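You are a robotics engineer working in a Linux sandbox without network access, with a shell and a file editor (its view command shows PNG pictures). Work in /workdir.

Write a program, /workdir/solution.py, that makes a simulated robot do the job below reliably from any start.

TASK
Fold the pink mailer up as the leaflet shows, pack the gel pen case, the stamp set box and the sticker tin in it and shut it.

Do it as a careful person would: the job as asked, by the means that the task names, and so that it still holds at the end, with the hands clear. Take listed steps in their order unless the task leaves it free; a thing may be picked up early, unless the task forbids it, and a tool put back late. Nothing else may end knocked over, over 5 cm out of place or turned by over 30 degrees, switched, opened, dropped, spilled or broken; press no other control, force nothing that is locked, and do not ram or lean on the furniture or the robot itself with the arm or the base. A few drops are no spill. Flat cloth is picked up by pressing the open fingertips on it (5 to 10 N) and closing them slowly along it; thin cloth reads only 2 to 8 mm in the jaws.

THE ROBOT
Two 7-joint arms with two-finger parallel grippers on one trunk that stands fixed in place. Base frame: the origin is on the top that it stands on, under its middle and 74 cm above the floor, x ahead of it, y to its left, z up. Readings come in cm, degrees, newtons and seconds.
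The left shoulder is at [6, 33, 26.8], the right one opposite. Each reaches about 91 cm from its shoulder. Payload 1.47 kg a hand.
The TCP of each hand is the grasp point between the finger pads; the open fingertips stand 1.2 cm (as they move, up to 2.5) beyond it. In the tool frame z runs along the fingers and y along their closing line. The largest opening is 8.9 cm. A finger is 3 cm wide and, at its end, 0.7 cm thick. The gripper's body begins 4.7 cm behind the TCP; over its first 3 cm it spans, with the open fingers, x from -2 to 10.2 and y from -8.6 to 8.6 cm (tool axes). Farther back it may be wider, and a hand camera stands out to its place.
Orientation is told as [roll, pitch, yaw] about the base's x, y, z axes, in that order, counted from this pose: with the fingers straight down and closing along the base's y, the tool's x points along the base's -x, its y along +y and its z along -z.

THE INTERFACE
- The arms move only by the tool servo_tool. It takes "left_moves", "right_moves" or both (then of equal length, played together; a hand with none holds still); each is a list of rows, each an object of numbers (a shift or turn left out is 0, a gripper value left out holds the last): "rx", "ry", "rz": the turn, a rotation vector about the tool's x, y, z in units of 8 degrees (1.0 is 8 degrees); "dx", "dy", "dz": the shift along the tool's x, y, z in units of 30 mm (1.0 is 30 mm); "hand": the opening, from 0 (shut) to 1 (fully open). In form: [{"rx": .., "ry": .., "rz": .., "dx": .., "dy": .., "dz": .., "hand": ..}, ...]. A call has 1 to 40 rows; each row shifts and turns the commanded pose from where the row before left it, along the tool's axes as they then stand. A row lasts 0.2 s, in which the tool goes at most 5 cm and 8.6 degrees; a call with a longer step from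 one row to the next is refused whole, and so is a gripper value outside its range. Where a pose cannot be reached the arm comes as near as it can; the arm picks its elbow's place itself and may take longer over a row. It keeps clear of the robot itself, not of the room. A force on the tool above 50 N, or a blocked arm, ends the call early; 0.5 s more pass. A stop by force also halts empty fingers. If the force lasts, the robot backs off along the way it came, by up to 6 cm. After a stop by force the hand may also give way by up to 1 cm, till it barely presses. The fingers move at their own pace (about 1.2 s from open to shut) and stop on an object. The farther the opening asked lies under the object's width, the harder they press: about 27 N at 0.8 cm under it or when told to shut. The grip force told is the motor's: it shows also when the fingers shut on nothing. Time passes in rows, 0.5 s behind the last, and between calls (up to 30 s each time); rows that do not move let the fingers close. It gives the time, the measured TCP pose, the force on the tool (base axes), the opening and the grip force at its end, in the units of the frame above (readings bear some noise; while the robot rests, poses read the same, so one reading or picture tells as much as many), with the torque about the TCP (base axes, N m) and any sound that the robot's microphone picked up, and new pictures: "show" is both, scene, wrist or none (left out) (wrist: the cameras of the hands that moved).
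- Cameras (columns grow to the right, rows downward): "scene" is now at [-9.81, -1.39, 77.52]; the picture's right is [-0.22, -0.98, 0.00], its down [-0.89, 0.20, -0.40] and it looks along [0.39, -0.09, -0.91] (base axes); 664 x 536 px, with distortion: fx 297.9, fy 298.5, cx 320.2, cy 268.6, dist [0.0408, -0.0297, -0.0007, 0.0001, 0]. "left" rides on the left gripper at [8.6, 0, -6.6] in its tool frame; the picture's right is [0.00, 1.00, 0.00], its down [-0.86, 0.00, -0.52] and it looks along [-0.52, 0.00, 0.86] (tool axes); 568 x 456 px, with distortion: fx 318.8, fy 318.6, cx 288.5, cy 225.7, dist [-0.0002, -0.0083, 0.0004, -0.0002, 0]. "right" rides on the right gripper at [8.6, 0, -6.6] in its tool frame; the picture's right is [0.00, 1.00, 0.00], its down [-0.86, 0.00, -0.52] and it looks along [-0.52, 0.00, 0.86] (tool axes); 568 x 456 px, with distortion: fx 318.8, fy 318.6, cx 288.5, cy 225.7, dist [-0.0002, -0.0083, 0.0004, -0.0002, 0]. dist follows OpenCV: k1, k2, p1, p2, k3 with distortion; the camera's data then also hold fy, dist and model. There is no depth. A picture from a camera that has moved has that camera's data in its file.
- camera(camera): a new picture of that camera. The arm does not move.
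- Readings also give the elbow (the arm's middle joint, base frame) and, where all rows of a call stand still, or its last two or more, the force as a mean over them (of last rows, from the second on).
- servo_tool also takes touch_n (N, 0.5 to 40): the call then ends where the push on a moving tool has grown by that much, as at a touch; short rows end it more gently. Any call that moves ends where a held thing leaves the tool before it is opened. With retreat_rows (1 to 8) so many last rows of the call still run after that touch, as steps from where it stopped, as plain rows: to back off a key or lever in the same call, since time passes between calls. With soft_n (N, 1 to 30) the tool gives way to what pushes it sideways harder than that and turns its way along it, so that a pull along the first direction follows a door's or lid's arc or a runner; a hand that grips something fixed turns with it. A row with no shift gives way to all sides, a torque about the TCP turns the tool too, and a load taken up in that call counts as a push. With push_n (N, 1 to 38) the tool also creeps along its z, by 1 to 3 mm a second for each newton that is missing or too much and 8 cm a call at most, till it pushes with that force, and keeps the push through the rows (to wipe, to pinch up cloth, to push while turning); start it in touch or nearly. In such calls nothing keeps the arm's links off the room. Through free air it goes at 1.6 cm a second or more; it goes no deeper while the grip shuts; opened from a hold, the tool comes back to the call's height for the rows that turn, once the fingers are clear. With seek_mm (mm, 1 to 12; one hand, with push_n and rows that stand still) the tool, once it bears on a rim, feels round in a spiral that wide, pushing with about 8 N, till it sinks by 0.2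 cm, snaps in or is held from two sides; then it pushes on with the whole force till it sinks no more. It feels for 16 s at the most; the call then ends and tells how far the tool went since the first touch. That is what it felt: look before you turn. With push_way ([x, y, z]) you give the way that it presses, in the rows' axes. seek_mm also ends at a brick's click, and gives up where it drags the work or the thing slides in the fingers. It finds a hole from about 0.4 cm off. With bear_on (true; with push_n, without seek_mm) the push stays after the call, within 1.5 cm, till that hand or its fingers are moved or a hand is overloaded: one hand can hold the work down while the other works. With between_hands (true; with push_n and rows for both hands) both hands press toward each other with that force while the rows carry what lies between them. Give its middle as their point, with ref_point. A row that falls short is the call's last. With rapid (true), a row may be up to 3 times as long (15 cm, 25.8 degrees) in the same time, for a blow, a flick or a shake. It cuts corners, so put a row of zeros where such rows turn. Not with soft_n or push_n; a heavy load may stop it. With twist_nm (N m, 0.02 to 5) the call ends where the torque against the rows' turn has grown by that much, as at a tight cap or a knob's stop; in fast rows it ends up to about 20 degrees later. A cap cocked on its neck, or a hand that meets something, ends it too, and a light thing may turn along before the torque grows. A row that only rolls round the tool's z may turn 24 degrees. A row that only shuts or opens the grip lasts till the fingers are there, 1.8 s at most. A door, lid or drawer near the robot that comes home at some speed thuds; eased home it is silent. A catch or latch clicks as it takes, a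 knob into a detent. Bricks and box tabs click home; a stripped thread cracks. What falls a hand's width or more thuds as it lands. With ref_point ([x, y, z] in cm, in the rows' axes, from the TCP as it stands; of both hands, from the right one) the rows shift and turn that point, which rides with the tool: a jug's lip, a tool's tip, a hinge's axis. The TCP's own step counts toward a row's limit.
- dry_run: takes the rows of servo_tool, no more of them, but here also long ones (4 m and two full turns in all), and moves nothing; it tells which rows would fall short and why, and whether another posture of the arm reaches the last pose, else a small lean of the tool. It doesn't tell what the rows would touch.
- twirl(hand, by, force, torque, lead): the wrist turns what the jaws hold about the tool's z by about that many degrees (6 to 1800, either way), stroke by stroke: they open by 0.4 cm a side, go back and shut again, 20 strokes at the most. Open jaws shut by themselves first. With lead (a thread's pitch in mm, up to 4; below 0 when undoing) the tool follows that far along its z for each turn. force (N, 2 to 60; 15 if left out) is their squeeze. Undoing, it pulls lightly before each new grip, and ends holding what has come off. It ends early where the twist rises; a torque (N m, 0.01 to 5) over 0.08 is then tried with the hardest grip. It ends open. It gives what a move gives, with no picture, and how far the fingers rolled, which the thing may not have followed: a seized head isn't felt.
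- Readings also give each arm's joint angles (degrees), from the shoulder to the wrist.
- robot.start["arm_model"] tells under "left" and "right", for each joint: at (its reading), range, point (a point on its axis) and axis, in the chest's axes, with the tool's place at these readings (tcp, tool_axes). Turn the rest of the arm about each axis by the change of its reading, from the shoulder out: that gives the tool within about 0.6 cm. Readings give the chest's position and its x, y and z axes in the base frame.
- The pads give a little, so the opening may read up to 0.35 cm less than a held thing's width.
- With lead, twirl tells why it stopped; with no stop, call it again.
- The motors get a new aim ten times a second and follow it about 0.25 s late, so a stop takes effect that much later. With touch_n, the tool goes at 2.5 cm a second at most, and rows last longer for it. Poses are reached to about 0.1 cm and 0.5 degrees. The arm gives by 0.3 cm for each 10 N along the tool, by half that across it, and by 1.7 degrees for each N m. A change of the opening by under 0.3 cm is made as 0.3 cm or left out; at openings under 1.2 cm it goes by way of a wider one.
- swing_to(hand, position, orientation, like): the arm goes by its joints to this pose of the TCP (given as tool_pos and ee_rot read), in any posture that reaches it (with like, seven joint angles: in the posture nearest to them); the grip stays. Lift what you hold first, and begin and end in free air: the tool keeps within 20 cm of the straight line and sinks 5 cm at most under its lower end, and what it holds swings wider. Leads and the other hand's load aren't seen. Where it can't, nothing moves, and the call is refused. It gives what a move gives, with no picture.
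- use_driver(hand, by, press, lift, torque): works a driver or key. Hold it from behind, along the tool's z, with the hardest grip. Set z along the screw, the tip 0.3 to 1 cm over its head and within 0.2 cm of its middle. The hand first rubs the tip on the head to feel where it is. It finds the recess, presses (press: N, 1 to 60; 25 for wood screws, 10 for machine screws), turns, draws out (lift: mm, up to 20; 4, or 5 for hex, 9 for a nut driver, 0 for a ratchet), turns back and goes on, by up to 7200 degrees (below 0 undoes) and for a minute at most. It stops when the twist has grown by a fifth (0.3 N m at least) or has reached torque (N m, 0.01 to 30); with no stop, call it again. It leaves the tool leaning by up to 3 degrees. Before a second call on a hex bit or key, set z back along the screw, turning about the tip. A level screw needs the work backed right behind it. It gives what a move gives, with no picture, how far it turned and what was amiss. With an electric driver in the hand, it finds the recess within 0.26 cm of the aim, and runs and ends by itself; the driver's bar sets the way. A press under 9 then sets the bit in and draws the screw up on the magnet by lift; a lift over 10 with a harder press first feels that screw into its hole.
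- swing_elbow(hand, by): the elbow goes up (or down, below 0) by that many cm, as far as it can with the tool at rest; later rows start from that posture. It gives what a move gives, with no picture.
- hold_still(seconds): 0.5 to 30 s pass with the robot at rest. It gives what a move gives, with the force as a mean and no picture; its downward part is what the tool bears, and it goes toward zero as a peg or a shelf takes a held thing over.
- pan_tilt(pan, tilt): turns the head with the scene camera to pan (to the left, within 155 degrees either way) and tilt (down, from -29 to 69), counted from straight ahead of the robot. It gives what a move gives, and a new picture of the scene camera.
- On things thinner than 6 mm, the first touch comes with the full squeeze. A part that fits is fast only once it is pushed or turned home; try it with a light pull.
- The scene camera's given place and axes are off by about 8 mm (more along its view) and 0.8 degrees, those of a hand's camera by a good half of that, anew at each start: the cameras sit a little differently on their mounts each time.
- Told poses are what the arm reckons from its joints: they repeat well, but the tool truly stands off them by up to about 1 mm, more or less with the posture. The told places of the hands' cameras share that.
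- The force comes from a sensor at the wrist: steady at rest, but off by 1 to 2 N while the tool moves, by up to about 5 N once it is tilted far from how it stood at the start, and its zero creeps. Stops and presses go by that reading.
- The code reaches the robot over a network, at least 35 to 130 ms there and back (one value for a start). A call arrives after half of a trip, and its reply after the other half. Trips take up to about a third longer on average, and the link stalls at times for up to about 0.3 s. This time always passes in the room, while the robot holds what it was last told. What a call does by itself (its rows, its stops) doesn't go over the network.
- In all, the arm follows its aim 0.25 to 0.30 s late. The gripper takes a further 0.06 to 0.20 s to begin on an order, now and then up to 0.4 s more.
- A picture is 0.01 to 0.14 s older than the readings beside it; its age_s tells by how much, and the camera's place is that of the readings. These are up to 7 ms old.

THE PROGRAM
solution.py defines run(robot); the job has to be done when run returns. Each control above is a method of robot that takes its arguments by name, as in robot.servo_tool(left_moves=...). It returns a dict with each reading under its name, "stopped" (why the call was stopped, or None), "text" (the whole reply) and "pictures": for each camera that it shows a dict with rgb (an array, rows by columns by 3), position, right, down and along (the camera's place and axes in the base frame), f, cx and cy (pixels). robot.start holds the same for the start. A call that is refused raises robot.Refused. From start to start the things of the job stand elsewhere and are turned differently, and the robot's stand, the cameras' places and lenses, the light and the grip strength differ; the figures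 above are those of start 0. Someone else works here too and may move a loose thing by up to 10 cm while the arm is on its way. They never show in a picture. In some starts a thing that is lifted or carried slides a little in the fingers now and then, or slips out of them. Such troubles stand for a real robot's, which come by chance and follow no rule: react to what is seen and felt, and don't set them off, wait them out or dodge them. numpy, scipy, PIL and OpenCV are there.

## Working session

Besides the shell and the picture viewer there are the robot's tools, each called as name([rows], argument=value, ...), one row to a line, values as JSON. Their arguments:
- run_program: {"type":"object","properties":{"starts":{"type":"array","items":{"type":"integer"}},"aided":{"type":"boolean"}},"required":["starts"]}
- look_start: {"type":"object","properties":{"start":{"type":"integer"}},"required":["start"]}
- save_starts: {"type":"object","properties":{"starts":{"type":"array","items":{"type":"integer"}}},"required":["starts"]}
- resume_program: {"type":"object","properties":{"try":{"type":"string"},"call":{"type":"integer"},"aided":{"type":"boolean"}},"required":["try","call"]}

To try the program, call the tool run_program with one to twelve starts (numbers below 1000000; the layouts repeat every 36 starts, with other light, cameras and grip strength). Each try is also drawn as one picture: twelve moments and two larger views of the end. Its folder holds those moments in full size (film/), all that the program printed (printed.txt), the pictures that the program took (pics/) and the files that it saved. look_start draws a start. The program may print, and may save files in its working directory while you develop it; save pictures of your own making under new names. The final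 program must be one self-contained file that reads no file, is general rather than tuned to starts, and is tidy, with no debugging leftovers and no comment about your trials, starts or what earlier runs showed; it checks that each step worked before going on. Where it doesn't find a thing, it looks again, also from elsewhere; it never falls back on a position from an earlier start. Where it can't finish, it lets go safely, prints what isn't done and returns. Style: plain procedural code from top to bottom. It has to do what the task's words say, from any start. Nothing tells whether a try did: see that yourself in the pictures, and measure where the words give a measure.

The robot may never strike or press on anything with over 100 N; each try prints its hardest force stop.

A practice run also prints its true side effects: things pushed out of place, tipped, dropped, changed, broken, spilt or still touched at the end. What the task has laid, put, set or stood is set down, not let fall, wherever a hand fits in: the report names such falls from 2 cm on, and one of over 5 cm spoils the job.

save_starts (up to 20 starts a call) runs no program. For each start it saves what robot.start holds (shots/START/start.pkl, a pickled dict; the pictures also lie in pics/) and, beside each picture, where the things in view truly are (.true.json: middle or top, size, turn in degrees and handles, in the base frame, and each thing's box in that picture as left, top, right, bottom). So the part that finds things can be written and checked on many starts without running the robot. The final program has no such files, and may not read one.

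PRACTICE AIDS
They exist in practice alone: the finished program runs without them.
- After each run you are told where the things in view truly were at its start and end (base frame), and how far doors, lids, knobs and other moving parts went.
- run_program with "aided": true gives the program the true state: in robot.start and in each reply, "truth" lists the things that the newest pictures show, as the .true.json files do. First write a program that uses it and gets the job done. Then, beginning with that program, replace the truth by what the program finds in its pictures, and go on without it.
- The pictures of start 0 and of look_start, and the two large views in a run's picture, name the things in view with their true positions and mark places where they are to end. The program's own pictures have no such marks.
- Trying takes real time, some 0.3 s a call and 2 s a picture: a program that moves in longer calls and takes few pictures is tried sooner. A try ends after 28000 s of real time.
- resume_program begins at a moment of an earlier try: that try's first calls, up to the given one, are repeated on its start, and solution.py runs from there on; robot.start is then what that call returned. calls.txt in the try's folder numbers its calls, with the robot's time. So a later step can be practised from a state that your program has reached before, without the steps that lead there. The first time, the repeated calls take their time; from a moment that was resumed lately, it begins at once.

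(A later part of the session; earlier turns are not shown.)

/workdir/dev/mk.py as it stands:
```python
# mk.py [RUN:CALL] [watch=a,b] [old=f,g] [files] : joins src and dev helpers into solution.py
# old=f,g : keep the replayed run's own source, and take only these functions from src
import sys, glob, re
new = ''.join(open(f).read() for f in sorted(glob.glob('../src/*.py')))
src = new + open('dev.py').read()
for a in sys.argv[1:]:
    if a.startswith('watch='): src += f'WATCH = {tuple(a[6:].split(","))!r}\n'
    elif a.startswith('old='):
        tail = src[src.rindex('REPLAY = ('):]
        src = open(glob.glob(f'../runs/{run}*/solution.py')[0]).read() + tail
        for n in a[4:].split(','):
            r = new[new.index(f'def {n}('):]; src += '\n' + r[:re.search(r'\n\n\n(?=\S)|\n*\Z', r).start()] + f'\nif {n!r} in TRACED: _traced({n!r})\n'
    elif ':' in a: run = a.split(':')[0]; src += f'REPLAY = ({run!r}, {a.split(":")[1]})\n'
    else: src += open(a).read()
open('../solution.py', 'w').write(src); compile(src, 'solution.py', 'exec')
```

resume_program(try="075_start9", call=146, aided=true)

```text
start 9: the program ran to its end; ended at 530 s after 118 calls; force stops 0; side effects: none; picture: runs/076_start9/film.png
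truly, at the start (base frame, cm): pink mailer middle [39.6, -24.0, 0.2], turned 97.0 degrees; gel pen case middle [17.6, 19.8, 1.4], turned -2.0 degrees; pink mailer inside top [39.2, -24.0, 0.3], turned 97.0 degrees; stamp set box middle [17.4, 11.3, 1.5], turned -2.0 degrees; sticker tin middle [17.1, 2.8, 1.4], turned -2.0 degrees; pink mailer right inner wall middle [37.2, -3.8, 0.2], turned to 0.0 degrees (shut 90.0, open 0.0); pink mailer right wall top middle [37.6, -7.4, 0.2], turned to 0.0 degrees (shut 90.0, open 0.0); pink mailer left outer wall middle [41.1, -36.8, 0.2], turned to -0.0 degrees (shut 90.0, open 0.0); pink mailer right front ear middle [47.1, -11.2, 0.2], turned to -0.0 degrees (shut 90.0, open 0.0); pink mailer left wall top middle [41.5, -40.5, 0.2], turned to 0.0 degrees (shut 90.0, open 0.0); pink mailer left back ear middle [32.0, -36.7, 0.2], turned to 0.0 degrees (shut 90.0, open 0.0); pink mailer right outer wall middle [38.0, -11.1, 0.2], turned to -0.0 degrees (shut 90.0, open 0.0); pink mailer left front ear middle [49.9, -34.6, 0.2], turned to -0.0 degrees (shut 90.0, open 0.0); pink mailer left inner wall middle [42.0, -44.1, 0.2], turned to 0.0 degrees (shut 90.0, open 0.0); pink mailer back wall middle [30.5, -25.0, 0.2], turned to -0.0 degrees (shut 90.0, open 0.0); pink mailer front wall middle [48.6, -22.9, 0.2], turned to -0.0 degrees (shut 90.0, open 0.0)
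truly, at the end (base frame, cm): pink mailer middle [43.7, -21.9, 0.2], turned 90.0 degrees; gel pen case middle [44.8, -22.2, 1.1], turned 90.0 degrees; pink mailer inside top [43.3, -21.9, 0.3], turned 90.0 degrees; stamp set box middle [44.3, -22.1, 2.8], turned 91.0 degrees; sticker tin middle [43.8, -22.1, 4.4], turned 90.0 degrees; pink mailer right wall top middle [43.7, -12.6, 6.9], turned to 86.7 degrees (shut 90.0, open 0.0); pink mailer right lid wing middle [43.6, -13.7, 4.3], turned to 95.1 degrees (shut 90.0, open 0.0); pink mailer lid middle [43.6, -21.9, 6.8], turned to 90.3 degrees (shut 90.0, open 0.0); pink mailer right inner wall middle [43.7, -13.0, 3.6], turned to 92.7 degrees (shut 90.0, open 0.0); pink mailer right outer wall middle [43.7, -12.3, 3.5], turned to 89.6 degrees (shut 90.0, open 0.0); pink mailer left wall top middle [43.8, -31.2, 6.9], turned to 87.8 degrees (shut 90.0, open 0.0); pink mailer tuck flap middle [49.2, -21.9, 3.8], turned to 89.3 degrees (shut 90.0, open 0.0); pink mailer front wall middle [49.5, -21.9, 3.5], turned to 90.0 degrees (shut 90.0, open 0.0); pink mailer back wall middle [38.0, -21.9, 3.5], turned to 90.0 degrees (shut 90.0, open 0.0); pink mailer left outer wall middle [43.8, -31.5, 3.5], turned to 89.6 degrees (shut 90.0, open 0.0); pink mailer left lid wing middle [43.6, -30.0, 4.4], turned to 97.9 degrees (shut 90.0, open 0.0)
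truly, parts that move: pink mailer right inner wall turns from 90 (shut) to 0 (open) degrees: 0 at the start, 0 to 109.3 on the way, 92.7 at the end; pink mailer right wall top turns from 90 (shut) to 0 (open) degrees: 0 at the start, 0 to 87 on the way, 86.7 at the end; pink mailer left outer wall turns from 90 (shut) to 0 (open) degrees: -0 at the start, -1.8 to 90.3 on the way, 89.6 at the end; pink mailer right front ear turns from 90 (shut) to 0 (open) degrees: -0 at the start, -0 to 164.6 on the way, 89.5 at the end; pink mailer left wall top turns from 90 (shut) to 0 (open) degrees: 0 at the start, 0 to 89.9 on the way, 87.8 at the end; pink mailer left back ear turns from 90 (shut) to 0 (open) degrees: 0 at the start, -0.5 to 160.4 on the way, 89.5 at the end; pink mailer right outer wall turns from 90 (shut) to 0 (open) degrees: -0 at the start, -1.4 to 90.4 on the way, 89.6 at the end; pink mailer left front ear turns from 90 (shut) to 0 (open) degrees: -0 at the start, -0 to 162.2 on the way, 89.5 at the end
Done: the mailer is folded, packed and shut.
```

```bash
cd /workdir/dev; tail -n +1 ../runs/076_start9/log.txt | grep -A28 "pack_item gel" | cut -c1-170; python3 mk.py
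```

```text
[276s c146] == pack_item gel pen case
[276s c146]   with right
[302s c147]   cross low 0 3.1
[307s c149]   item fit 0.73 off 0.9 true at (-0.1 -0.1 z1.5 y-1 t0)
[307s c149]   item fit 0.72 off 1.5 true at (-0.1 -0.4 z1.4 y-1 t0)
[307s c149]   item fit 0.7 off 1.1 true at (0.0 -0.0 z1.4 y0 t0)
[310s c151]   item fit 0.61 off 0.4 true at (-0.3 -0.1 z1.5 y-2 t0)
[310s c151]   item not seen 0.14
[310s c151]   item fit 0.57 off 3.3 true at (-0.0 0.1 z1.4 y-1 t0)
[310s c151]   free spot 6.5 1.0
[310s c151]   pick failed [ 0. -1. -0.]
[313s c153]   with right
[313s c153]   cross low 0 23.2
[314s c155]   item fit 0.76 off 0.4 true at (-0.1 -0.0 z1.5 y-1 t0)
[314s c155]   item fit 0.74 off 0.2 true at (-0.2 -0.2 z1.4 y-1 t0)
[314s c155]   item fit 0.71 off 0.1 true at (-0.1 0.1 z1.4 y-1 t0)
[316s c157]   item fit 0.49 off 1.0 true at (-0.1 -0.2 z1.5 y3 t0)
[316s c157]   item not seen 0.36
[316s c157]   item fit 0.66 off 0.0 true at (-0.1 0.1 z1.4 y-1 t0)
[316s c157]   free spot 6.3 1.0
[324s c162]   pick failed [-0. -0.  0.]
[327s c164]   with right
[327s c164]   cross low 0 20.9
[328s c166]   item fit 0.73 off 0.9 true at (-0.1 -0.1 z1.5 y-1 t0)
[328s c166]   item fit 0.73 off 0.7 true at (-0.1 -0.3 z1.4 y2 t0)
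[328s c166]   item fit 0.71 off 0.0 true at (-0.1 -0.0 z1.4 y-1 t0)
[330s c168]   item fit 0.49 off 0.4 true at (-0.3 -0.1 z1.5 y-2 t0)
[330s c168]   item not seen 0.2
[330s c168]   item fit 0.65 off 0.1 true at (-0.2 0.1 z1.4 y-1 t0)
```

run_program(starts=[4,13,7,14,16,18], aided=true)

```text
start 4: the program ran to its end; ended at 502 s after 269 calls; force stops 0; side effects: none; picture: runs/077_start4/film.png
truly, at the start (base frame, cm): pink mailer middle [26.1, -29.5, 0.2], turned 94.0 degrees; gel pen case middle [18.4, 18.7, 1.4], turned 37.0 degrees; pink mailer inside top [25.7, -29.6, 0.3], turned 94.0 degrees; stamp set box middle [23.5, 11.9, 1.5], turned 37.0 degrees; sticker tin middle [28.5, 5.0, 1.4], turned 37.0 degrees; pink mailer left front ear middle [35.9, -40.6, 0.2], turned to -0.0 degrees (shut 90.0, open 0.0); pink mailer left inner wall middle [27.6, -49.7, 0.2], turned to 0.0 degrees (shut 90.0, open 0.0); pink mailer left outer wall middle [27.1, -42.5, 0.2], turned to -0.0 degrees (shut 90.0, open 0.0); pink mailer front wall middle [35.1, -28.8, 0.2], turned to 0.0 degrees (shut 90.0, open 0.0); pink mailer right front ear middle [34.1, -17.1, 0.2], turned to -0.0 degrees (shut 90.0, open 0.0); pink mailer back wall middle [17.0, -30.2, 0.2], turned to -0.0 degrees (shut 90.0, open 0.0); pink mailer right outer wall middle [25.1, -16.6, 0.2], turned to -0.0 degrees (shut 90.0, open 0.0); order board middle [23.5, 11.9, 0.3], turned 37.0 degrees
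truly, at the end (base frame, cm): pink mailer middle [37.8, -28.2, 0.2], turned 90.0 degrees; gel pen case middle [39.2, -28.0, 1.1], turned -91.0 degrees; stamp set box middle [38.5, -28.1, 2.8], turned -91.0 degrees; sticker tin middle [37.8, -28.1, 4.4], turned -90.0 degrees; pink mailer right wall top middle [37.9, -18.9, 6.9], turned to 87.3 degrees (shut 90.0, open 0.0); pink mailer right lid wing middle [37.7, -20.0, 4.2], turned to 95.3 degrees (shut 90.0, open 0.0); pink mailer right outer wall middle [37.9, -18.6, 3.5], turned to 89.6 degrees (shut 90.0, open 0.0); pink mailer right inner wall middle [37.9, -19.3, 3.6], turned to 92.1 degrees (shut 90.0, open 0.0); pink mailer lid middle [37.7, -28.2, 6.7], turned to 91.5 degrees (shut 90.0, open 0.0); pink mailer left wall top middle [37.7, -37.5, 6.9], turned to 81.7 degrees (shut 90.0, open 0.0); pink mailer tuck flap middle [43.2, -28.3, 3.5], turned to 88.1 degrees (shut 90.0, open 0.0); pink mailer front wall middle [43.6, -28.3, 3.5], turned to 89.6 degrees (shut 90.0, open 0.0); pink mailer back wall middle [32.1, -28.2, 3.5], turned to 90.4 degrees (shut 90.0, open 0.0); pink mailer left outer wall middle [37.7, -37.8, 3.5], turned to 89.6 degrees (shut 90.0, open 0.0); pink mailer left inner wall middle [37.7, -37.1, 3.7], turned to 97.6 degrees (shut 90.0, open 0.0); pink mailer left lid wing middle [37.5, -36.4, 4.2], turned to 97.1 degrees (shut 90.0, open 0.0)
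truly, parts that move: pink mailer left front ear turns from 90 (shut) to 0 (open) degrees: -0 at the start, -0 to 162.2 on the way, 89.5 at the end; pink mailer left inner wall turns from 90 (shut) to 0 (open) degrees: 0 at the start, 0 to 107.6 on the way, 97.6 at the end; pink mailer left outer wall turns from 90 (shut) to 0 (open) degrees: -0 at the start, -1.5 to 90.3 on the way, 89.6 at the end; pink mailer front wall turns from 90 (shut) to 0 (open) degrees: 0 at the start, -45.2 to 92.3 on the way, 89.6 at the end; pink mailer right front ear turns from 90 (shut) to 0 (open) degrees: -0 at the start, -0 to 166.2 on the way, 89.5 at the end; pink mailer back wall turns from 90 (shut) to 0 (open) degrees: -0 at the start, -0.1 to 137.4 on the way, 90.4 at the end; pink mailer right outer wall turns from 90 (shut) to 0 (open) degrees: -0 at the start, -1.4 to 90.4 on the way, 89.6 at the end; pink mailer left wall top turns from 90 (shut) to 0 (open) degrees: 0 at the start, 0 to 81.7 on the way, 81.7 at the end
Done: the mailer is folded, packed and shut.

start 13: the program ran to its end; ended at 506 s after 269 calls; force stops 0; side effects: none; picture: runs/077_start13/film.png
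truly, at the start (base frame, cm): pink mailer middle [19.8, -22.3, 0.2], turned 88.0 degrees; gel pen case middle [10.7, 14.0, 1.4], turned 97.0 degrees; pink mailer inside top [19.4, -22.3, 0.3], turned 88.0 degrees; stamp set box middle [19.1, 15.1, 1.5], turned 97.0 degrees; sticker tin middle [27.5, 16.2, 1.4], turned 97.0 degrees; pink mailer front wall middle [28.9, -22.7, 0.2], turned to 0.0 degrees (shut 90.0, open 0.0); pink mailer left front ear middle [28.3, -34.5, 0.2], turned to -0.0 degrees (shut 90.0, open 0.0); pink mailer right front ear middle [29.3, -10.9, 0.2], turned to -0.0 degrees (shut 90.0, open 0.0); pink mailer right inner wall middle [20.6, -2.1, 0.2], turned to 0.0 degrees (shut 90.0, open 0.0); pink mailer left outer wall middle [19.3, -35.3, 0.2], turned to -0.0 degrees (shut 90.0, open 0.0); pink mailer right wall top middle [20.5, -5.7, 0.2], turned to 0.0 degrees (shut 90.0, open 0.0); order board middle [19.1, 15.1, 0.3], turned 97.0 degrees; pink mailer left wall top middle [19.1, -38.9, 0.2], turned to 0.0 degrees (shut 90.0, open 0.0); pink mailer right outer wall middle [20.3, -9.4, 0.2], turned to -0.0 degrees (shut 90.0, open 0.0); pink mailer left inner wall middle [19.0, -42.6, 0.2], turned to 0.0 degrees (shut 90.0, open 0.0); pink mailer back wall middle [10.7, -21.9, 0.2], turned to -0.0 degrees (shut 90.0, open 0.0)
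truly, at the end (base frame, cm): pink mailer middle [34.5, -28.5, 0.2], turned 86.0 degrees; gel pen case middle [35.8, -28.4, 1.1], turned 85.0 degrees; pink mailer inside top [34.1, -28.4, 0.3], turned 86.0 degrees; stamp set box middle [35.1, -28.8, 2.8], turned 85.0 degrees; sticker tin middle [34.6, -28.6, 4.4], turned 85.0 degrees; pink mailer right wall top middle [35.2, -19.2, 6.9], turned to 89.1 degrees (shut 90.0, open 0.0); pink mailer right lid wing middle [35.0, -20.1, 4.2], turned to 92.8 degrees (shut 90.0, open 0.0); pink mailer lid middle [34.4, -28.4, 6.7], turned to 91.5 degrees (shut 90.0, open 0.0); pink mailer right outer wall middle [35.3, -18.9, 3.5], turned to 89.6 degrees (shut 90.0, open 0.0); pink mailer right inner wall middle [35.2, -19.6, 3.6], turned to 90.3 degrees (shut 90.0, open 0.0); pink mailer left wall top middle [33.9, -37.7, 6.9], turned to 80.8 degrees (shut 90.0, open 0.0); pink mailer tuck flap middle [40.0, -28.9, 3.6], turned to 88.0 degrees (shut 90.0, open 0.0); pink mailer front wall middle [40.3, -28.9, 3.5], turned to 89.4 degrees (shut 90.0, open 0.0); pink mailer back wall middle [28.8, -28.0, 3.5], turned to 89.9 degrees (shut 90.0, open 0.0); pink mailer left outer wall middle [33.8, -38.0, 3.5], turned to 89.7 degrees (shut 90.0, open 0.0); pink mailer left lid wing middle [33.7, -36.6, 4.3], turned to 97.1 degrees (shut 90.0, open 0.0)
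truly, parts that move: pink mailer front wall turns from 90 (shut) to 0 (open) degrees: 0 at the start, -45.3 to 90.9 on the way, 89.4 at the end; pink mailer left front ear turns from 90 (shut) to 0 (open) degrees: -0 at the start, -0 to 160.1 on the way, 89.5 at the end; pink mailer right front ear turns from 90 (shut) to 0 (open) degrees: -0 at the start, -0 to 165.9 on the way, 89.5 at the end; pink mailer right inner wall turns from 90 (shut) to 0 (open) degrees: 0 at the start, 0 to 101 on the way, 90.3 at the end; pink mailer left outer wall turns from 90 (shut) to 0 (open) degrees: -0 at the start, -1.6 to 90.3 on the way, 89.7 at the end; pink mailer right wall top turns from 90 (shut) to 0 (open) degrees: 0 at the start, 0 to 89.5 on the way, 89.1 at the end; pink mailer left wall top turns from 90 (shut) to 0 (open) degrees: 0 at the start, 0 to 80.9 on the way, 80.8 at the end; pink mailer right outer wall turns from 90 (shut) to 0 (open) degrees: -0 at the start, -1 to 90.4 on the way, 89.6 at the end
Done: the mailer is folded, packed and shut.

start 7: the program ran to its end; ended at 266 s after 150 calls; force stops 0; side effects: none; picture: runs/077_start7/film.png
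truly, at the start (base frame, cm): pink mailer middle [37.1, -55.3, 0.2], turned 104.0 degrees; gel pen case middle [19.3, -21.3, 1.4], turned 163.0 degrees; pink mailer inside top [36.7, -55.4, 0.3], turned 104.0 degrees; stamp set box middle [21.7, -13.1, 1.5], turned 163.0 degrees; sticker tin middle [24.1, -5.0, 1.4], turned 163.0 degrees; pink mailer right outer wall middle [34.0, -42.7, 0.2], turned to -0.0 degrees (shut 90.0, open 0.0); pink mailer right wall top middle [33.1, -39.1, 0.2], turned to 0.0 degrees (shut 90.0, open 0.0); pink mailer right back ear middle [25.6, -46.0, 0.2], turned to 0.0 degrees (shut 90.0, open 0.0); pink mailer right front ear middle [43.0, -41.7, 0.2], turned to -0.0 degrees (shut 90.0, open 0.0); pink mailer right inner wall middle [32.2, -35.6, 0.2], turned to 0.0 degrees (shut 90.0, open 0.0); order board middle [21.7, -13.1, 0.3], turned 163.0 degrees; burnisher middle [41.5, 19.0, 1.2], turned 94.0 degrees; pink mailer back wall middle [28.2, -57.5, 0.2], turned to -0.0 degrees (shut 90.0, open 0.0); pink mailer front wall middle [45.9, -53.1, 0.2], turned to 0.0 degrees (shut 90.0, open 0.0); pink mailer right lid wing middle [16.9, -49.0, 0.2], turned to 0.0 degrees (shut 90.0, open 0.0); pink mailer lid middle [19.6, -59.6, 0.2], turned to -0.0 degrees (shut 90.0, open 0.0)
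truly, at the end (base frame, cm): pink mailer middle [33.8, -61.5, 0.2], turned 106.0 degrees; gel pen case middle [19.3, -21.3, 1.4], turned 163.0 degrees; pink mailer inside top [33.4, -61.6, 0.3], turned 106.0 degrees; stamp set box middle [21.7, -13.1, 1.5], turned 163.0 degrees; sticker tin middle [24.1, -5.0, 1.4], turned 163.0 degrees; pink mailer right outer wall middle [30.3, -49.0, 0.2], turned to 0.0 degrees (shut 90.0, open 0.0); pink mailer right wall top middle [29.3, -45.4, 0.2], turned to 0.6 degrees (shut 90.0, open 0.0); pink mailer right inner wall middle [28.3, -41.9, 0.2], turned to 0.6 degrees (shut 90.0, open 0.0); pink mailer right front ear middle [39.1, -47.7, 1.1], turned to 0.0 degrees (shut 90.0, open 0.0); pink mailer right back ear middle [22.0, -52.5, 0.2], turned to 0.3 degrees (shut 90.0, open 0.0); pink mailer front wall middle [42.4, -59.1, 1.1], turned to 17.1 degrees (shut 90.0, open 0.0); pink mailer back wall middle [25.0, -63.9, 0.2], turned to -0.1 degrees (shut 90.0, open 0.0); pink mailer right lid wing middle [13.5, -55.8, 0.2], turned to 0.3 degrees (shut 90.0, open 0.0); pink mailer left front ear middle [45.5, -70.5, 1.1], turned to -0.0 degrees (shut 90.0, open 0.0); pink mailer lid middle [16.4, -66.3, 0.2], turned to 0.4 degrees (shut 90.0, open 0.0); pink mailer left outer wall middle [37.3, -73.9, 0.2], turned to 0.0 degrees (shut 90.0, open 0.0)
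truly, parts that move: pink mailer right outer wall turns from 90 (shut) to 0 (open) degrees: -0 at the start, -0 to 0.6 on the way, 0 at the end; pink mailer right wall top turns from 90 (shut) to 0 (open) degrees: 0 at the start, 0 to 0.6 on the way, 0.6 at the end; pink mailer right back ear turns from 90 (shut) to 0 (open) degrees: 0 at the start, 0 to 0.3 on the way, 0.3 at the end; pink mailer right front ear turns from 90 (shut) to 0 (open) degrees: -0 at the start, -0 to -0 on the way, 0 at the end; pink mailer right inner wall turns from 90 (shut) to 0 (open) degrees: 0 at the start, 0 to 0.6 on the way, 0.6 at the end; pink mailer back wall turns from 90 (shut) to 0 (open) degrees: -0 at the start, -0.1 to 0.1 on the way, -0.1 at the end; pink mailer front wall turns from 90 (shut) to 0 (open) degrees: 0 at the start, 0 to 36.5 on the way, 17.1 at the end; pink mailer right lid wing turns from 90 (shut) to 0 (open) degrees: 0 at the start, 0 to 0.3 on the way, 0.3 at the end
Not done: folding the mailer, packing it, shutting it; the front wall could not be raised.

start 14: the program ran to its end; ended at 502 s after 261 calls; force stops 0; side effects: none; picture: runs/077_start14/film.png
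truly, at the start (base frame, cm): pink mailer middle [37.6, 19.6, 0.2], turned 111.0 degrees; gel pen case middle [15.6, 68.0, 1.4], turned 9.0 degrees; pink mailer inside top [37.2, 19.4, 0.3], turned 111.0 degrees; stamp set box middle [16.9, 59.6, 1.5], turned 9.0 degrees; sticker tin middle [18.1, 51.2, 1.4], turned 9.0 degrees; pink mailer left outer wall middle [42.3, 7.5, 0.2], turned to 0.0 degrees (shut 90.0, open 0.0); pink mailer left wall top middle [43.7, 4.1, 0.2], turned to 0.0 degrees (shut 90.0, open 0.0); pink mailer left back ear middle [33.6, 5.3, 0.2], turned to 0.0 degrees (shut 90.0, open 0.0); pink mailer left inner wall middle [45.0, 0.7, 0.2], turned to 0.0 degrees (shut 90.0, open 0.0); pink mailer left front ear middle [50.2, 11.9, 0.2], turned to -0.0 degrees (shut 90.0, open 0.0); pink mailer left lid wing middle [24.8, 2.8, 0.2], turned to 0.0 degrees (shut 90.0, open 0.0); pink mailer back wall middle [29.1, 16.2, 0.2], turned to 0.0 degrees (shut 90.0, open 0.0); pink mailer front wall middle [46.0, 22.9, 0.2], turned to -0.0 degrees (shut 90.0, open 0.0); pink mailer lid middle [20.8, 13.0, 0.2], turned to 0.0 degrees (shut 90.0, open 0.0); order board middle [16.9, 59.6, 0.3], turned 9.0 degrees; pink mailer tuck flap middle [12.8, 9.8, 0.2], turned to -0.0 degrees (shut 90.0, open 0.0)
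truly, at the end (base frame, cm): pink mailer middle [35.0, 19.8, 0.2], turned 112.0 degrees; stamp set box middle [35.7, 20.1, 2.8], turned -68.0 degrees; sticker tin middle [35.2, 19.9, 4.4], turned -68.0 degrees; pink mailer tuck flap middle [40.3, 21.9, 14.8], turned to 17.9 degrees (shut 90.0, open 0.0); pink mailer left lid wing middle [38.1, 12.2, 8.4], turned to 95.2 degrees (shut 90.0, open 0.0); pink mailer left wall top middle [38.4, 11.2, 6.9], turned to 86.3 degrees (shut 90.0, open 0.0); pink mailer lid middle [33.6, 19.3, 10.3], turned to 52.5 degrees (shut 90.0, open 0.0); pink mailer left outer wall middle [38.5, 10.9, 3.5], turned to 89.6 degrees (shut 90.0, open 0.0); pink mailer left inner wall middle [38.3, 11.5, 3.6], turned to 93.1 degrees (shut 90.0, open 0.0); pink mailer front wall middle [40.3, 21.9, 3.5], turned to 90.6 degrees (shut 90.0, open 0.0); pink mailer right lid wing middle [32.1, 27.3, 8.4], turned to 99.7 degrees (shut 90.0, open 0.0); pink mailer right wall top middle [31.5, 28.4, 6.9], turned to 81.5 degrees (shut 90.0, open 0.0); pink mailer back wall middle [29.6, 17.6, 3.5], turned to 89.4 degrees (shut 90.0, open 0.0); pink mailer right front ear middle [34.4, 29.6, 3.3], turned to 89.5 degrees (shut 90.0, open 0.0); pink mailer right outer wall middle [31.4, 28.7, 3.5], turned to 89.6 degrees (shut 90.0, open 0.0); order board middle [16.9, 59.6, 0.3], turned 9.0 degrees
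truly, parts that move: pink mailer left outer wall turns from 90 (shut) to 0 (open) degrees: 0 at the start, -0.6 to 90.4 on the way, 89.6 at the end; pink mailer left wall top turns from 90 (shut) to 0 (open) degrees: 0 at the start, 0 to 87.2 on the way, 86.3 at the end; pink mailer left back ear turns from 90 (shut) to 0 (open) degrees: 0 at the start, 0 to 159.8 on the way, 89.6 at the end; pink mailer left inner wall turns from 90 (shut) to 0 (open) degrees: 0 at the start, 0 to 106.3 on the way, 93.1 at the end; pink mailer left front ear turns from 90 (shut) to 0 (open) degrees: -0 at the start, -0 to 164.1 on the way, 89.7 at the end; pink mailer left lid wing turns from 90 (shut) to 0 (open) degrees: 0 at the start, 0 to 164.9 on the way, 95.2 at the end; pink mailer back wall turns from 90 (shut) to 0 (open) degrees: 0 at the start, 0 to 137.1 on the way, 89.4 at the end; pink mailer front wall turns from 90 (shut) to 0 (open) degrees: -0 at the start, -43.3 to 90.9 on the way, 90.6 at the end
Done: the mailer is folded, packed and shut.

start 16: the program ran to its end; ended at 296 s after 173 calls; force stops 3, the hardest at 68 N; side effects: none; picture: runs/077_start16/film.png
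truly, at the start (base frame, cm): pink mailer middle [28.4, -55.3, 0.2], turned 82.0 degrees; gel pen case middle [26.4, -6.5, 1.4], turned -4.0 degrees; pink mailer inside top [28.0, -55.2, 0.3], turned 82.0 degrees; stamp set box middle [25.8, -14.9, 1.5], turned -4.0 degrees; sticker tin middle [25.1, -23.4, 1.4], turned -4.0 degrees; pink mailer front wall middle [37.4, -56.5, 0.2], turned to 0.0 degrees (shut 90.0, open 0.0); pink mailer right front ear middle [38.8, -44.8, 0.2], turned to -0.0 degrees (shut 90.0, open 0.0); pink mailer right outer wall middle [30.1, -42.4, 0.2], turned to -0.0 degrees (shut 90.0, open 0.0); order board middle [25.8, -14.9, 0.3], turned -4.0 degrees; pink mailer right wall top middle [30.6, -38.8, 0.2], turned to 0.0 degrees (shut 90.0, open 0.0); pink mailer left front ear middle [35.7, -68.2, 0.2], turned to -0.0 degrees (shut 90.0, open 0.0); pink mailer right inner wall middle [31.1, -35.2, 0.2], turned to 0.0 degrees (shut 90.0, open 0.0); pink mailer left outer wall middle [26.6, -68.1, 0.2], turned to -0.0 degrees (shut 90.0, open 0.0); burnisher middle [41.5, 19.0, 1.2], turned 94.0 degrees; pink mailer left wall top middle [26.1, -71.8, 0.2], turned to 0.0 degrees (shut 90.0, open 0.0); pink mailer left inner wall middle [25.6, -75.3, 0.2], turned to 0.0 degrees (shut 90.0, open 0.0)
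truly, at the end (base frame, cm): pink mailer middle [23.3, -55.1, 0.2], turned 71.0 degrees; gel pen case middle [26.4, -6.5, 1.4], turned -4.0 degrees; pink mailer inside top [23.0, -55.0, 0.3], turned 71.0 degrees; stamp set box middle [25.8, -14.9, 1.5], turned -4.0 degrees; sticker tin middle [25.1, -23.4, 1.4], turned -4.0 degrees; pink mailer right front ear middle [35.4, -46.7, 1.4], turned to 0.0 degrees (shut 90.0, open 0.0); pink mailer left front ear middle [27.8, -69.1, 1.4], turned to -0.0 degrees (shut 90.0, open 0.0); pink mailer right wall top middle [28.7, -39.4, 0.2], turned to 0.0 degrees (shut 90.0, open 0.0); pink mailer right inner wall middle [29.8, -35.9, 0.2], turned to 0.0 degrees (shut 90.0, open 0.0); pink mailer left wall top middle [18.0, -70.9, 0.2], turned to 0.0 degrees (shut 90.0, open 0.0); pink mailer left inner wall middle [16.9, -74.3, 0.2], turned to 0.0 degrees (shut 90.0, open 0.0); pink mailer right outer wall middle [27.5, -42.8, 0.2], turned to 0.0 degrees (shut 90.0, open 0.0); pink mailer left outer wall middle [19.2, -67.4, 0.2], turned to 0.0 degrees (shut 90.0, open 0.0); pink mailer right back ear middle [18.6, -41.1, 0.2], turned to 0.2 degrees (shut 90.0, open 0.0); pink mailer left back ear middle [11.1, -63.4, 0.2], turned to 0.3 degrees (shut 90.0, open 0.0); pink mailer front wall middle [31.7, -57.9, 1.5], turned to 23.1 degrees (shut 90.0, open 0.0)
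truly, parts that move: pink mailer front wall turns from 90 (shut) to 0 (open) degrees: 0 at the start, 0 to 45.2 on the way, 23.1 at the end; pink mailer right front ear turns from 90 (shut) to 0 (open) degrees: -0 at the start, -0 to -0 on the way, 0 at the end; pink mailer right outer wall turns from 90 (shut) to 0 (open) degrees: -0 at the start, -0 to 0.1 on the way, 0 at the end; pink mailer right wall top turns from 90 (shut) to 0 (open) degrees: 0 at the start, 0 to 0 on the way, 0 at the end; pink mailer left front ear turns from 90 (shut) to 0 (open) degrees: -0 at the start, -0 to -0 on the way, -0 at the end; pink mailer right inner wall turns from 90 (shut) to 0 (open) degrees: 0 at the start, 0 to 0 on the way, 0 at the end; pink mailer left outer wall turns from 90 (shut) to 0 (open) degrees: -0 at the start, -0 to 0.5 on the way, 0 at the end; pink mailer left wall top turns from 90 (shut) to 0 (open) degrees: 0 at the start, 0 to 0 on the way, 0 at the end
Not done: folding the mailer, packing it, shutting it; the blank is not to be seen well enough.

start 18: the program ran to its end; ended at 500 s after 271 calls; force stops 0; side effects: none; picture: runs/077_start18/film.png
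truly, at the start (base frame, cm): pink mailer middle [31.2, -28.4, 0.2], turned 89.0 degrees; gel pen case middle [14.2, 11.0, 1.4], turned 83.0 degrees; pink mailer inside top [30.8, -28.3, 0.3], turned 89.0 degrees; stamp set box middle [22.7, 10.0, 1.5], turned 83.0 degrees; sticker tin middle [31.1, 9.0, 1.4], turned 83.0 degrees; pink mailer left front ear middle [39.9, -40.4, 0.2], turned to -0.0 degrees (shut 90.0, open 0.0); pink mailer left inner wall middle [30.8, -48.6, 0.2], turned to 0.0 degrees (shut 90.0, open 0.0); pink mailer left wall top middle [30.9, -45.0, 0.2], turned to 0.0 degrees (shut 90.0, open 0.0); pink mailer left outer wall middle [31.0, -41.3, 0.2], turned to -0.0 degrees (shut 90.0, open 0.0); pink mailer front wall middle [40.3, -28.6, 0.2], turned to 0.0 degrees (shut 90.0, open 0.0); pink mailer left back ear middle [22.0, -40.0, 0.2], turned to 0.0 degrees (shut 90.0, open 0.0); pink mailer right front ear middle [40.5, -16.7, 0.2], turned to -0.0 degrees (shut 90.0, open 0.0); pink mailer back wall middle [22.1, -28.2, 0.2], turned to -0.0 degrees (shut 90.0, open 0.0); pink mailer right inner wall middle [31.7, -8.1, 0.2], turned to 0.0 degrees (shut 90.0, open 0.0); pink mailer right wall top middle [31.6, -11.7, 0.2], turned to 0.0 degrees (shut 90.0, open 0.0); pink mailer left lid wing middle [13.0, -38.9, 0.2], turned to 0.0 degrees (shut 90.0, open 0.0)
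truly, at the end (base frame, cm): pink mailer middle [43.8, -30.0, 0.2], turned 88.0 degrees; gel pen case middle [44.9, -30.1, 1.1], turned 88.0 degrees; pink mailer inside top [43.4, -30.0, 0.3], turned 88.0 degrees; stamp set box middle [44.4, -29.8, 2.8], turned 88.0 degrees; sticker tin middle [43.8, -29.9, 4.4], turned 88.0 degrees; pink mailer right wall top middle [44.2, -20.7, 6.8], turned to 92.2 degrees (shut 90.0, open 0.0); pink mailer right lid wing middle [44.0, -21.8, 4.2], turned to 96.7 degrees (shut 90.0, open 0.0); pink mailer lid middle [43.7, -30.0, 6.7], turned to 91.5 degrees (shut 90.0, open 0.0); pink mailer right outer wall middle [44.2, -20.4, 3.5], turned to 89.6 degrees (shut 90.0, open 0.0); pink mailer right inner wall middle [44.2, -21.1, 3.5], turned to 87.1 degrees (shut 90.0, open 0.0); pink mailer left wall top middle [43.4, -39.2, 6.9], turned to 80.5 degrees (shut 90.0, open 0.0); pink mailer tuck flap middle [49.3, -30.2, 3.5], turned to 88.1 degrees (shut 90.0, open 0.0); pink mailer back wall middle [38.1, -29.7, 3.5], turned to 90.5 degrees (shut 90.0, open 0.0); pink mailer front wall middle [49.6, -30.2, 3.5], turned to 89.7 degrees (shut 90.0, open 0.0); pink mailer left outer wall middle [43.4, -39.6, 3.5], turned to 89.7 degrees (shut 90.0, open 0.0); pink mailer left inner wall middle [43.5, -38.9, 3.7], turned to 98.8 degrees (shut 90.0, open 0.0)
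truly, parts that move: pink mailer left front ear turns from 90 (shut) to 0 (open) degrees: -0 at the start, -0 to 156.4 on the way, 89.5 at the end; pink mailer left inner wall turns from 90 (shut) to 0 (open) degrees: 0 at the start, 0 to 109.5 on the way, 98.8 at the end; pink mailer left wall top turns from 90 (shut) to 0 (open) degrees: 0 at the start, 0 to 82.7 on the way, 80.5 at the end; pink mailer left outer wall turns from 90 (shut) to 0 (open) degrees: -0 at the start, -1.5 to 90.3 on the way, 89.7 at the end; pink mailer front wall turns from 90 (shut) to 0 (open) degrees: 0 at the start, -43.6 to 91 on the way, 89.7 at the end; pink mailer left back ear turns from 90 (shut) to 0 (open) degrees: 0 at the start, -0.5 to 161.2 on the way, 89.5 at the end; pink mailer right front ear turns from 90 (shut) to 0 (open) degrees: -0 at the start, -0 to 165.3 on the way, 89.5 at the end; pink mailer back wall turns from 90 (shut) to 0 (open) degrees: -0 at the start, -0 to 137.1 on the way, 90.5 at the end
Done: the mailer is folded, packed and shut.
```

```bash
cd /workdir/runs; grep -v "item fit\|cross\|free spot" 077_start14/log.txt | cut -c1-230
```

```text
[10s c5] survey [0.63, 0.56, 0.64]
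[17s c9] survey [0.63, 0.56, 0.64]
[17s c9] == drag
[17s c9] lead left 0 [array([38., 19., 21.])] None
[29s c13] look l ok 0.97 moved(0.1 -0.1 0) | true (0.0 0.3 z0.2 y-0 t0)
[32s c15] look l ok 0.95 moved(0.3 0.4 -0) | true (-0.3 -0.1 z0.2 y-0 t0)
[36s c17] look r ok 0.92 moved(-0.3 -0.4 1) | true (0.0 0.3 z0.2 y-1 t0)
[40s c19] look r ok 0.90 moved(-0.3 -0.0 0) | true (0.3 0.3 z0.2 y-1 t0)
[40s c19] calibrated 4 0.95 {'left': array([-0. ,  0.3,  1.1,  0.2, -0. , -0.5]), 'right': array([ 0.1, -0.3,  0.6, -0.1, -0.3,  0.3])}
[40s c19] == raise_front left
[47s c22] look l ok 0.89 moved(0.0 -0.3 -0) | true (-0.1 0.4 z0.2 y-1 t0)
[52s c27] look l ok 0.89 moved(0.0 0.1 -0) | true (-0.2 0.3 z0.2 y0 t0)
[72s c39] plan tuck 3 [array([41., 19.,  4.])] (np.float64(0.4), np.float64(0.0))
[79s c41] == raise_back left
[82s c44] look r ok 0.97 moved(0.3 0.5 -0) | true (-0.2 -0.0 z0.2 y-0 t0)
[101s c56]   tip 110 0.48 [-2.  2. 17.]
[102s c57]   tip 120 0.48 [-4.  1. 16.]
[103s c58]   tip 130 0.48 [-1. -1.  5.]
[120s c62] untwist right [ 145.  -18. -107.  114.    6.   47.   29.] [31.  4.  0. 90. 23. 75. 24.]
[126s c66] look r ok 0.94 moved(-0.1 -0.1 -0) back=65 | true (-0.2 0.2 z0.2 y0 t0) back=66
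[126s c66] plan inner 0 [] (np.float64(0.0), np.float64(0.0))
[126s c66] == fold_ears right
[152s c74] look r ok 0.90 moved(0.0 -0.1 0) back=78 | true (-0.3 0.2 z0.2 y-0 t0) back=78
[152s c74] == take_ears right
[168s c87]   pressed 9 0.08 1.11
[173s c90] look l ok 0.86 moved(-0.0 0.1 1) | true (-0.2 0.1 z0.2 y-1 t0)
[173s c90] == bend_lid_back left
[185s c95] look l ok 0.86 moved(-0.3 0.2 1) lid=-24 | true (-0.2 0.1 z0.2 y-1 t0) back=84 lid=-18
[185s c95] == fold_ears left
[206s c102] look l ok 0.84 moved(0.0 0.0 0) lid=-21 | true (-0.3 -0.2 z0.2 y-0 t0) lid=-16
[206s c102] == roll_side left
[222s c109] side left width 0.99 clicks 0
[232s c117]   clicks 2
[232s c117] == take_side left
[244s c126] look r ok 0.90 moved(0.5 -0.2 -1) lid=-19 | true (-0.3 0.2 z0.2 y1 t0) li=96 lt=84 lid=-16
[244s c126] == roll_side right
[260s c133] side right width 1.67 clicks 0
[272s c143]   clicks 2
[273s c145] look r ok 0.93 moved(0.1 -0.0 1) lid=-16 | true (-0.3 0.3 z0.2 y-0 t0) li=96 lt=84 lid=-16
[276s c147] == pack_item gel pen case
[276s c147]   with left
[291s c152]   item not seen 0.02
[308s c160]   put True 3.97 [ 0. -0. -1.]
[312s c164] look l ok 0.75 moved(0.1 -0.2 -1) | true (0.1 0.2 z0.2 y0 t0) lt=83
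[312s c164]   in box [ 1.3  0.5 91.3]
[312s c164]   with left
[329s c176]   put True 3.97 [-0.  1.  4.]
[333s c180] look l ok 0.84 moved(0.3 0.3 0) | true (0.1 0.3 z0.2 y0 t0) lt=82
[333s c180]   in box [ 0.9 -0.1 90.1]
[333s c180] == pack_item stamp set box
[333s c180]   with left
[357s c192]   put True 4.8 [-0. -0. -1.]
[361s c196] look l ok 0.77 moved(-0.2 -0.0 0) | true (0.2 0.3 z0.2 y0 t0) lt=82
[361s c196]   in box [ 0.8  0.2 90.1]
[361s c196] == pack_item sticker tin
[361s c196]   with left
[383s c208]   put True 4.5 [ 0. -0. -0.]
[387s c212] look l ok 0.81 moved(-0.1 0.0 0) | true (0.1 0.3 z0.2 y0 t0) lt=82
[387s c212]   in box [ 0.1  0.2 90.1]
[387s c212] == shut left
[398s c216] look l ok 0.94 moved(0.3 0.1 0) lid=-19 | true (-0.2 0.2 z0.2 y-0 t0) lt=82 li=97
[407s c221] == fold_wing right
[408s c223] look r ok 0.96 moved(0.3 -0.1 0) lid=-19 | true (-0.3 0.2 z0.2 y-0 t0) li=97 lt=82
[421s c227]   sticks out 1233 0
[434s c236] == fold_wing left
[438s c238] look l ok 0.93 moved(-0.0 0.3 -0) lid=-23 | true (-0.2 0.1 z0.2 y0 t0) lid=-18
[451s c242]   sticks out 1507 0
[453s c244] look l ok 0.96 moved(0.3 0.2 -1) lid=-22 | true (-0.2 0.1 z0.2 y0 t0) lid=-18 lt=82
[453s c244] == tuck_flap left
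[472s c248] stopped: stopped in row 23 (right hand): the held thing left the tool; the commanded pose is now the measured one
[484s c253] == press_lid left
[499s c259]   sticks out 3681 0
[499s c259]   sticks out 655 0
```

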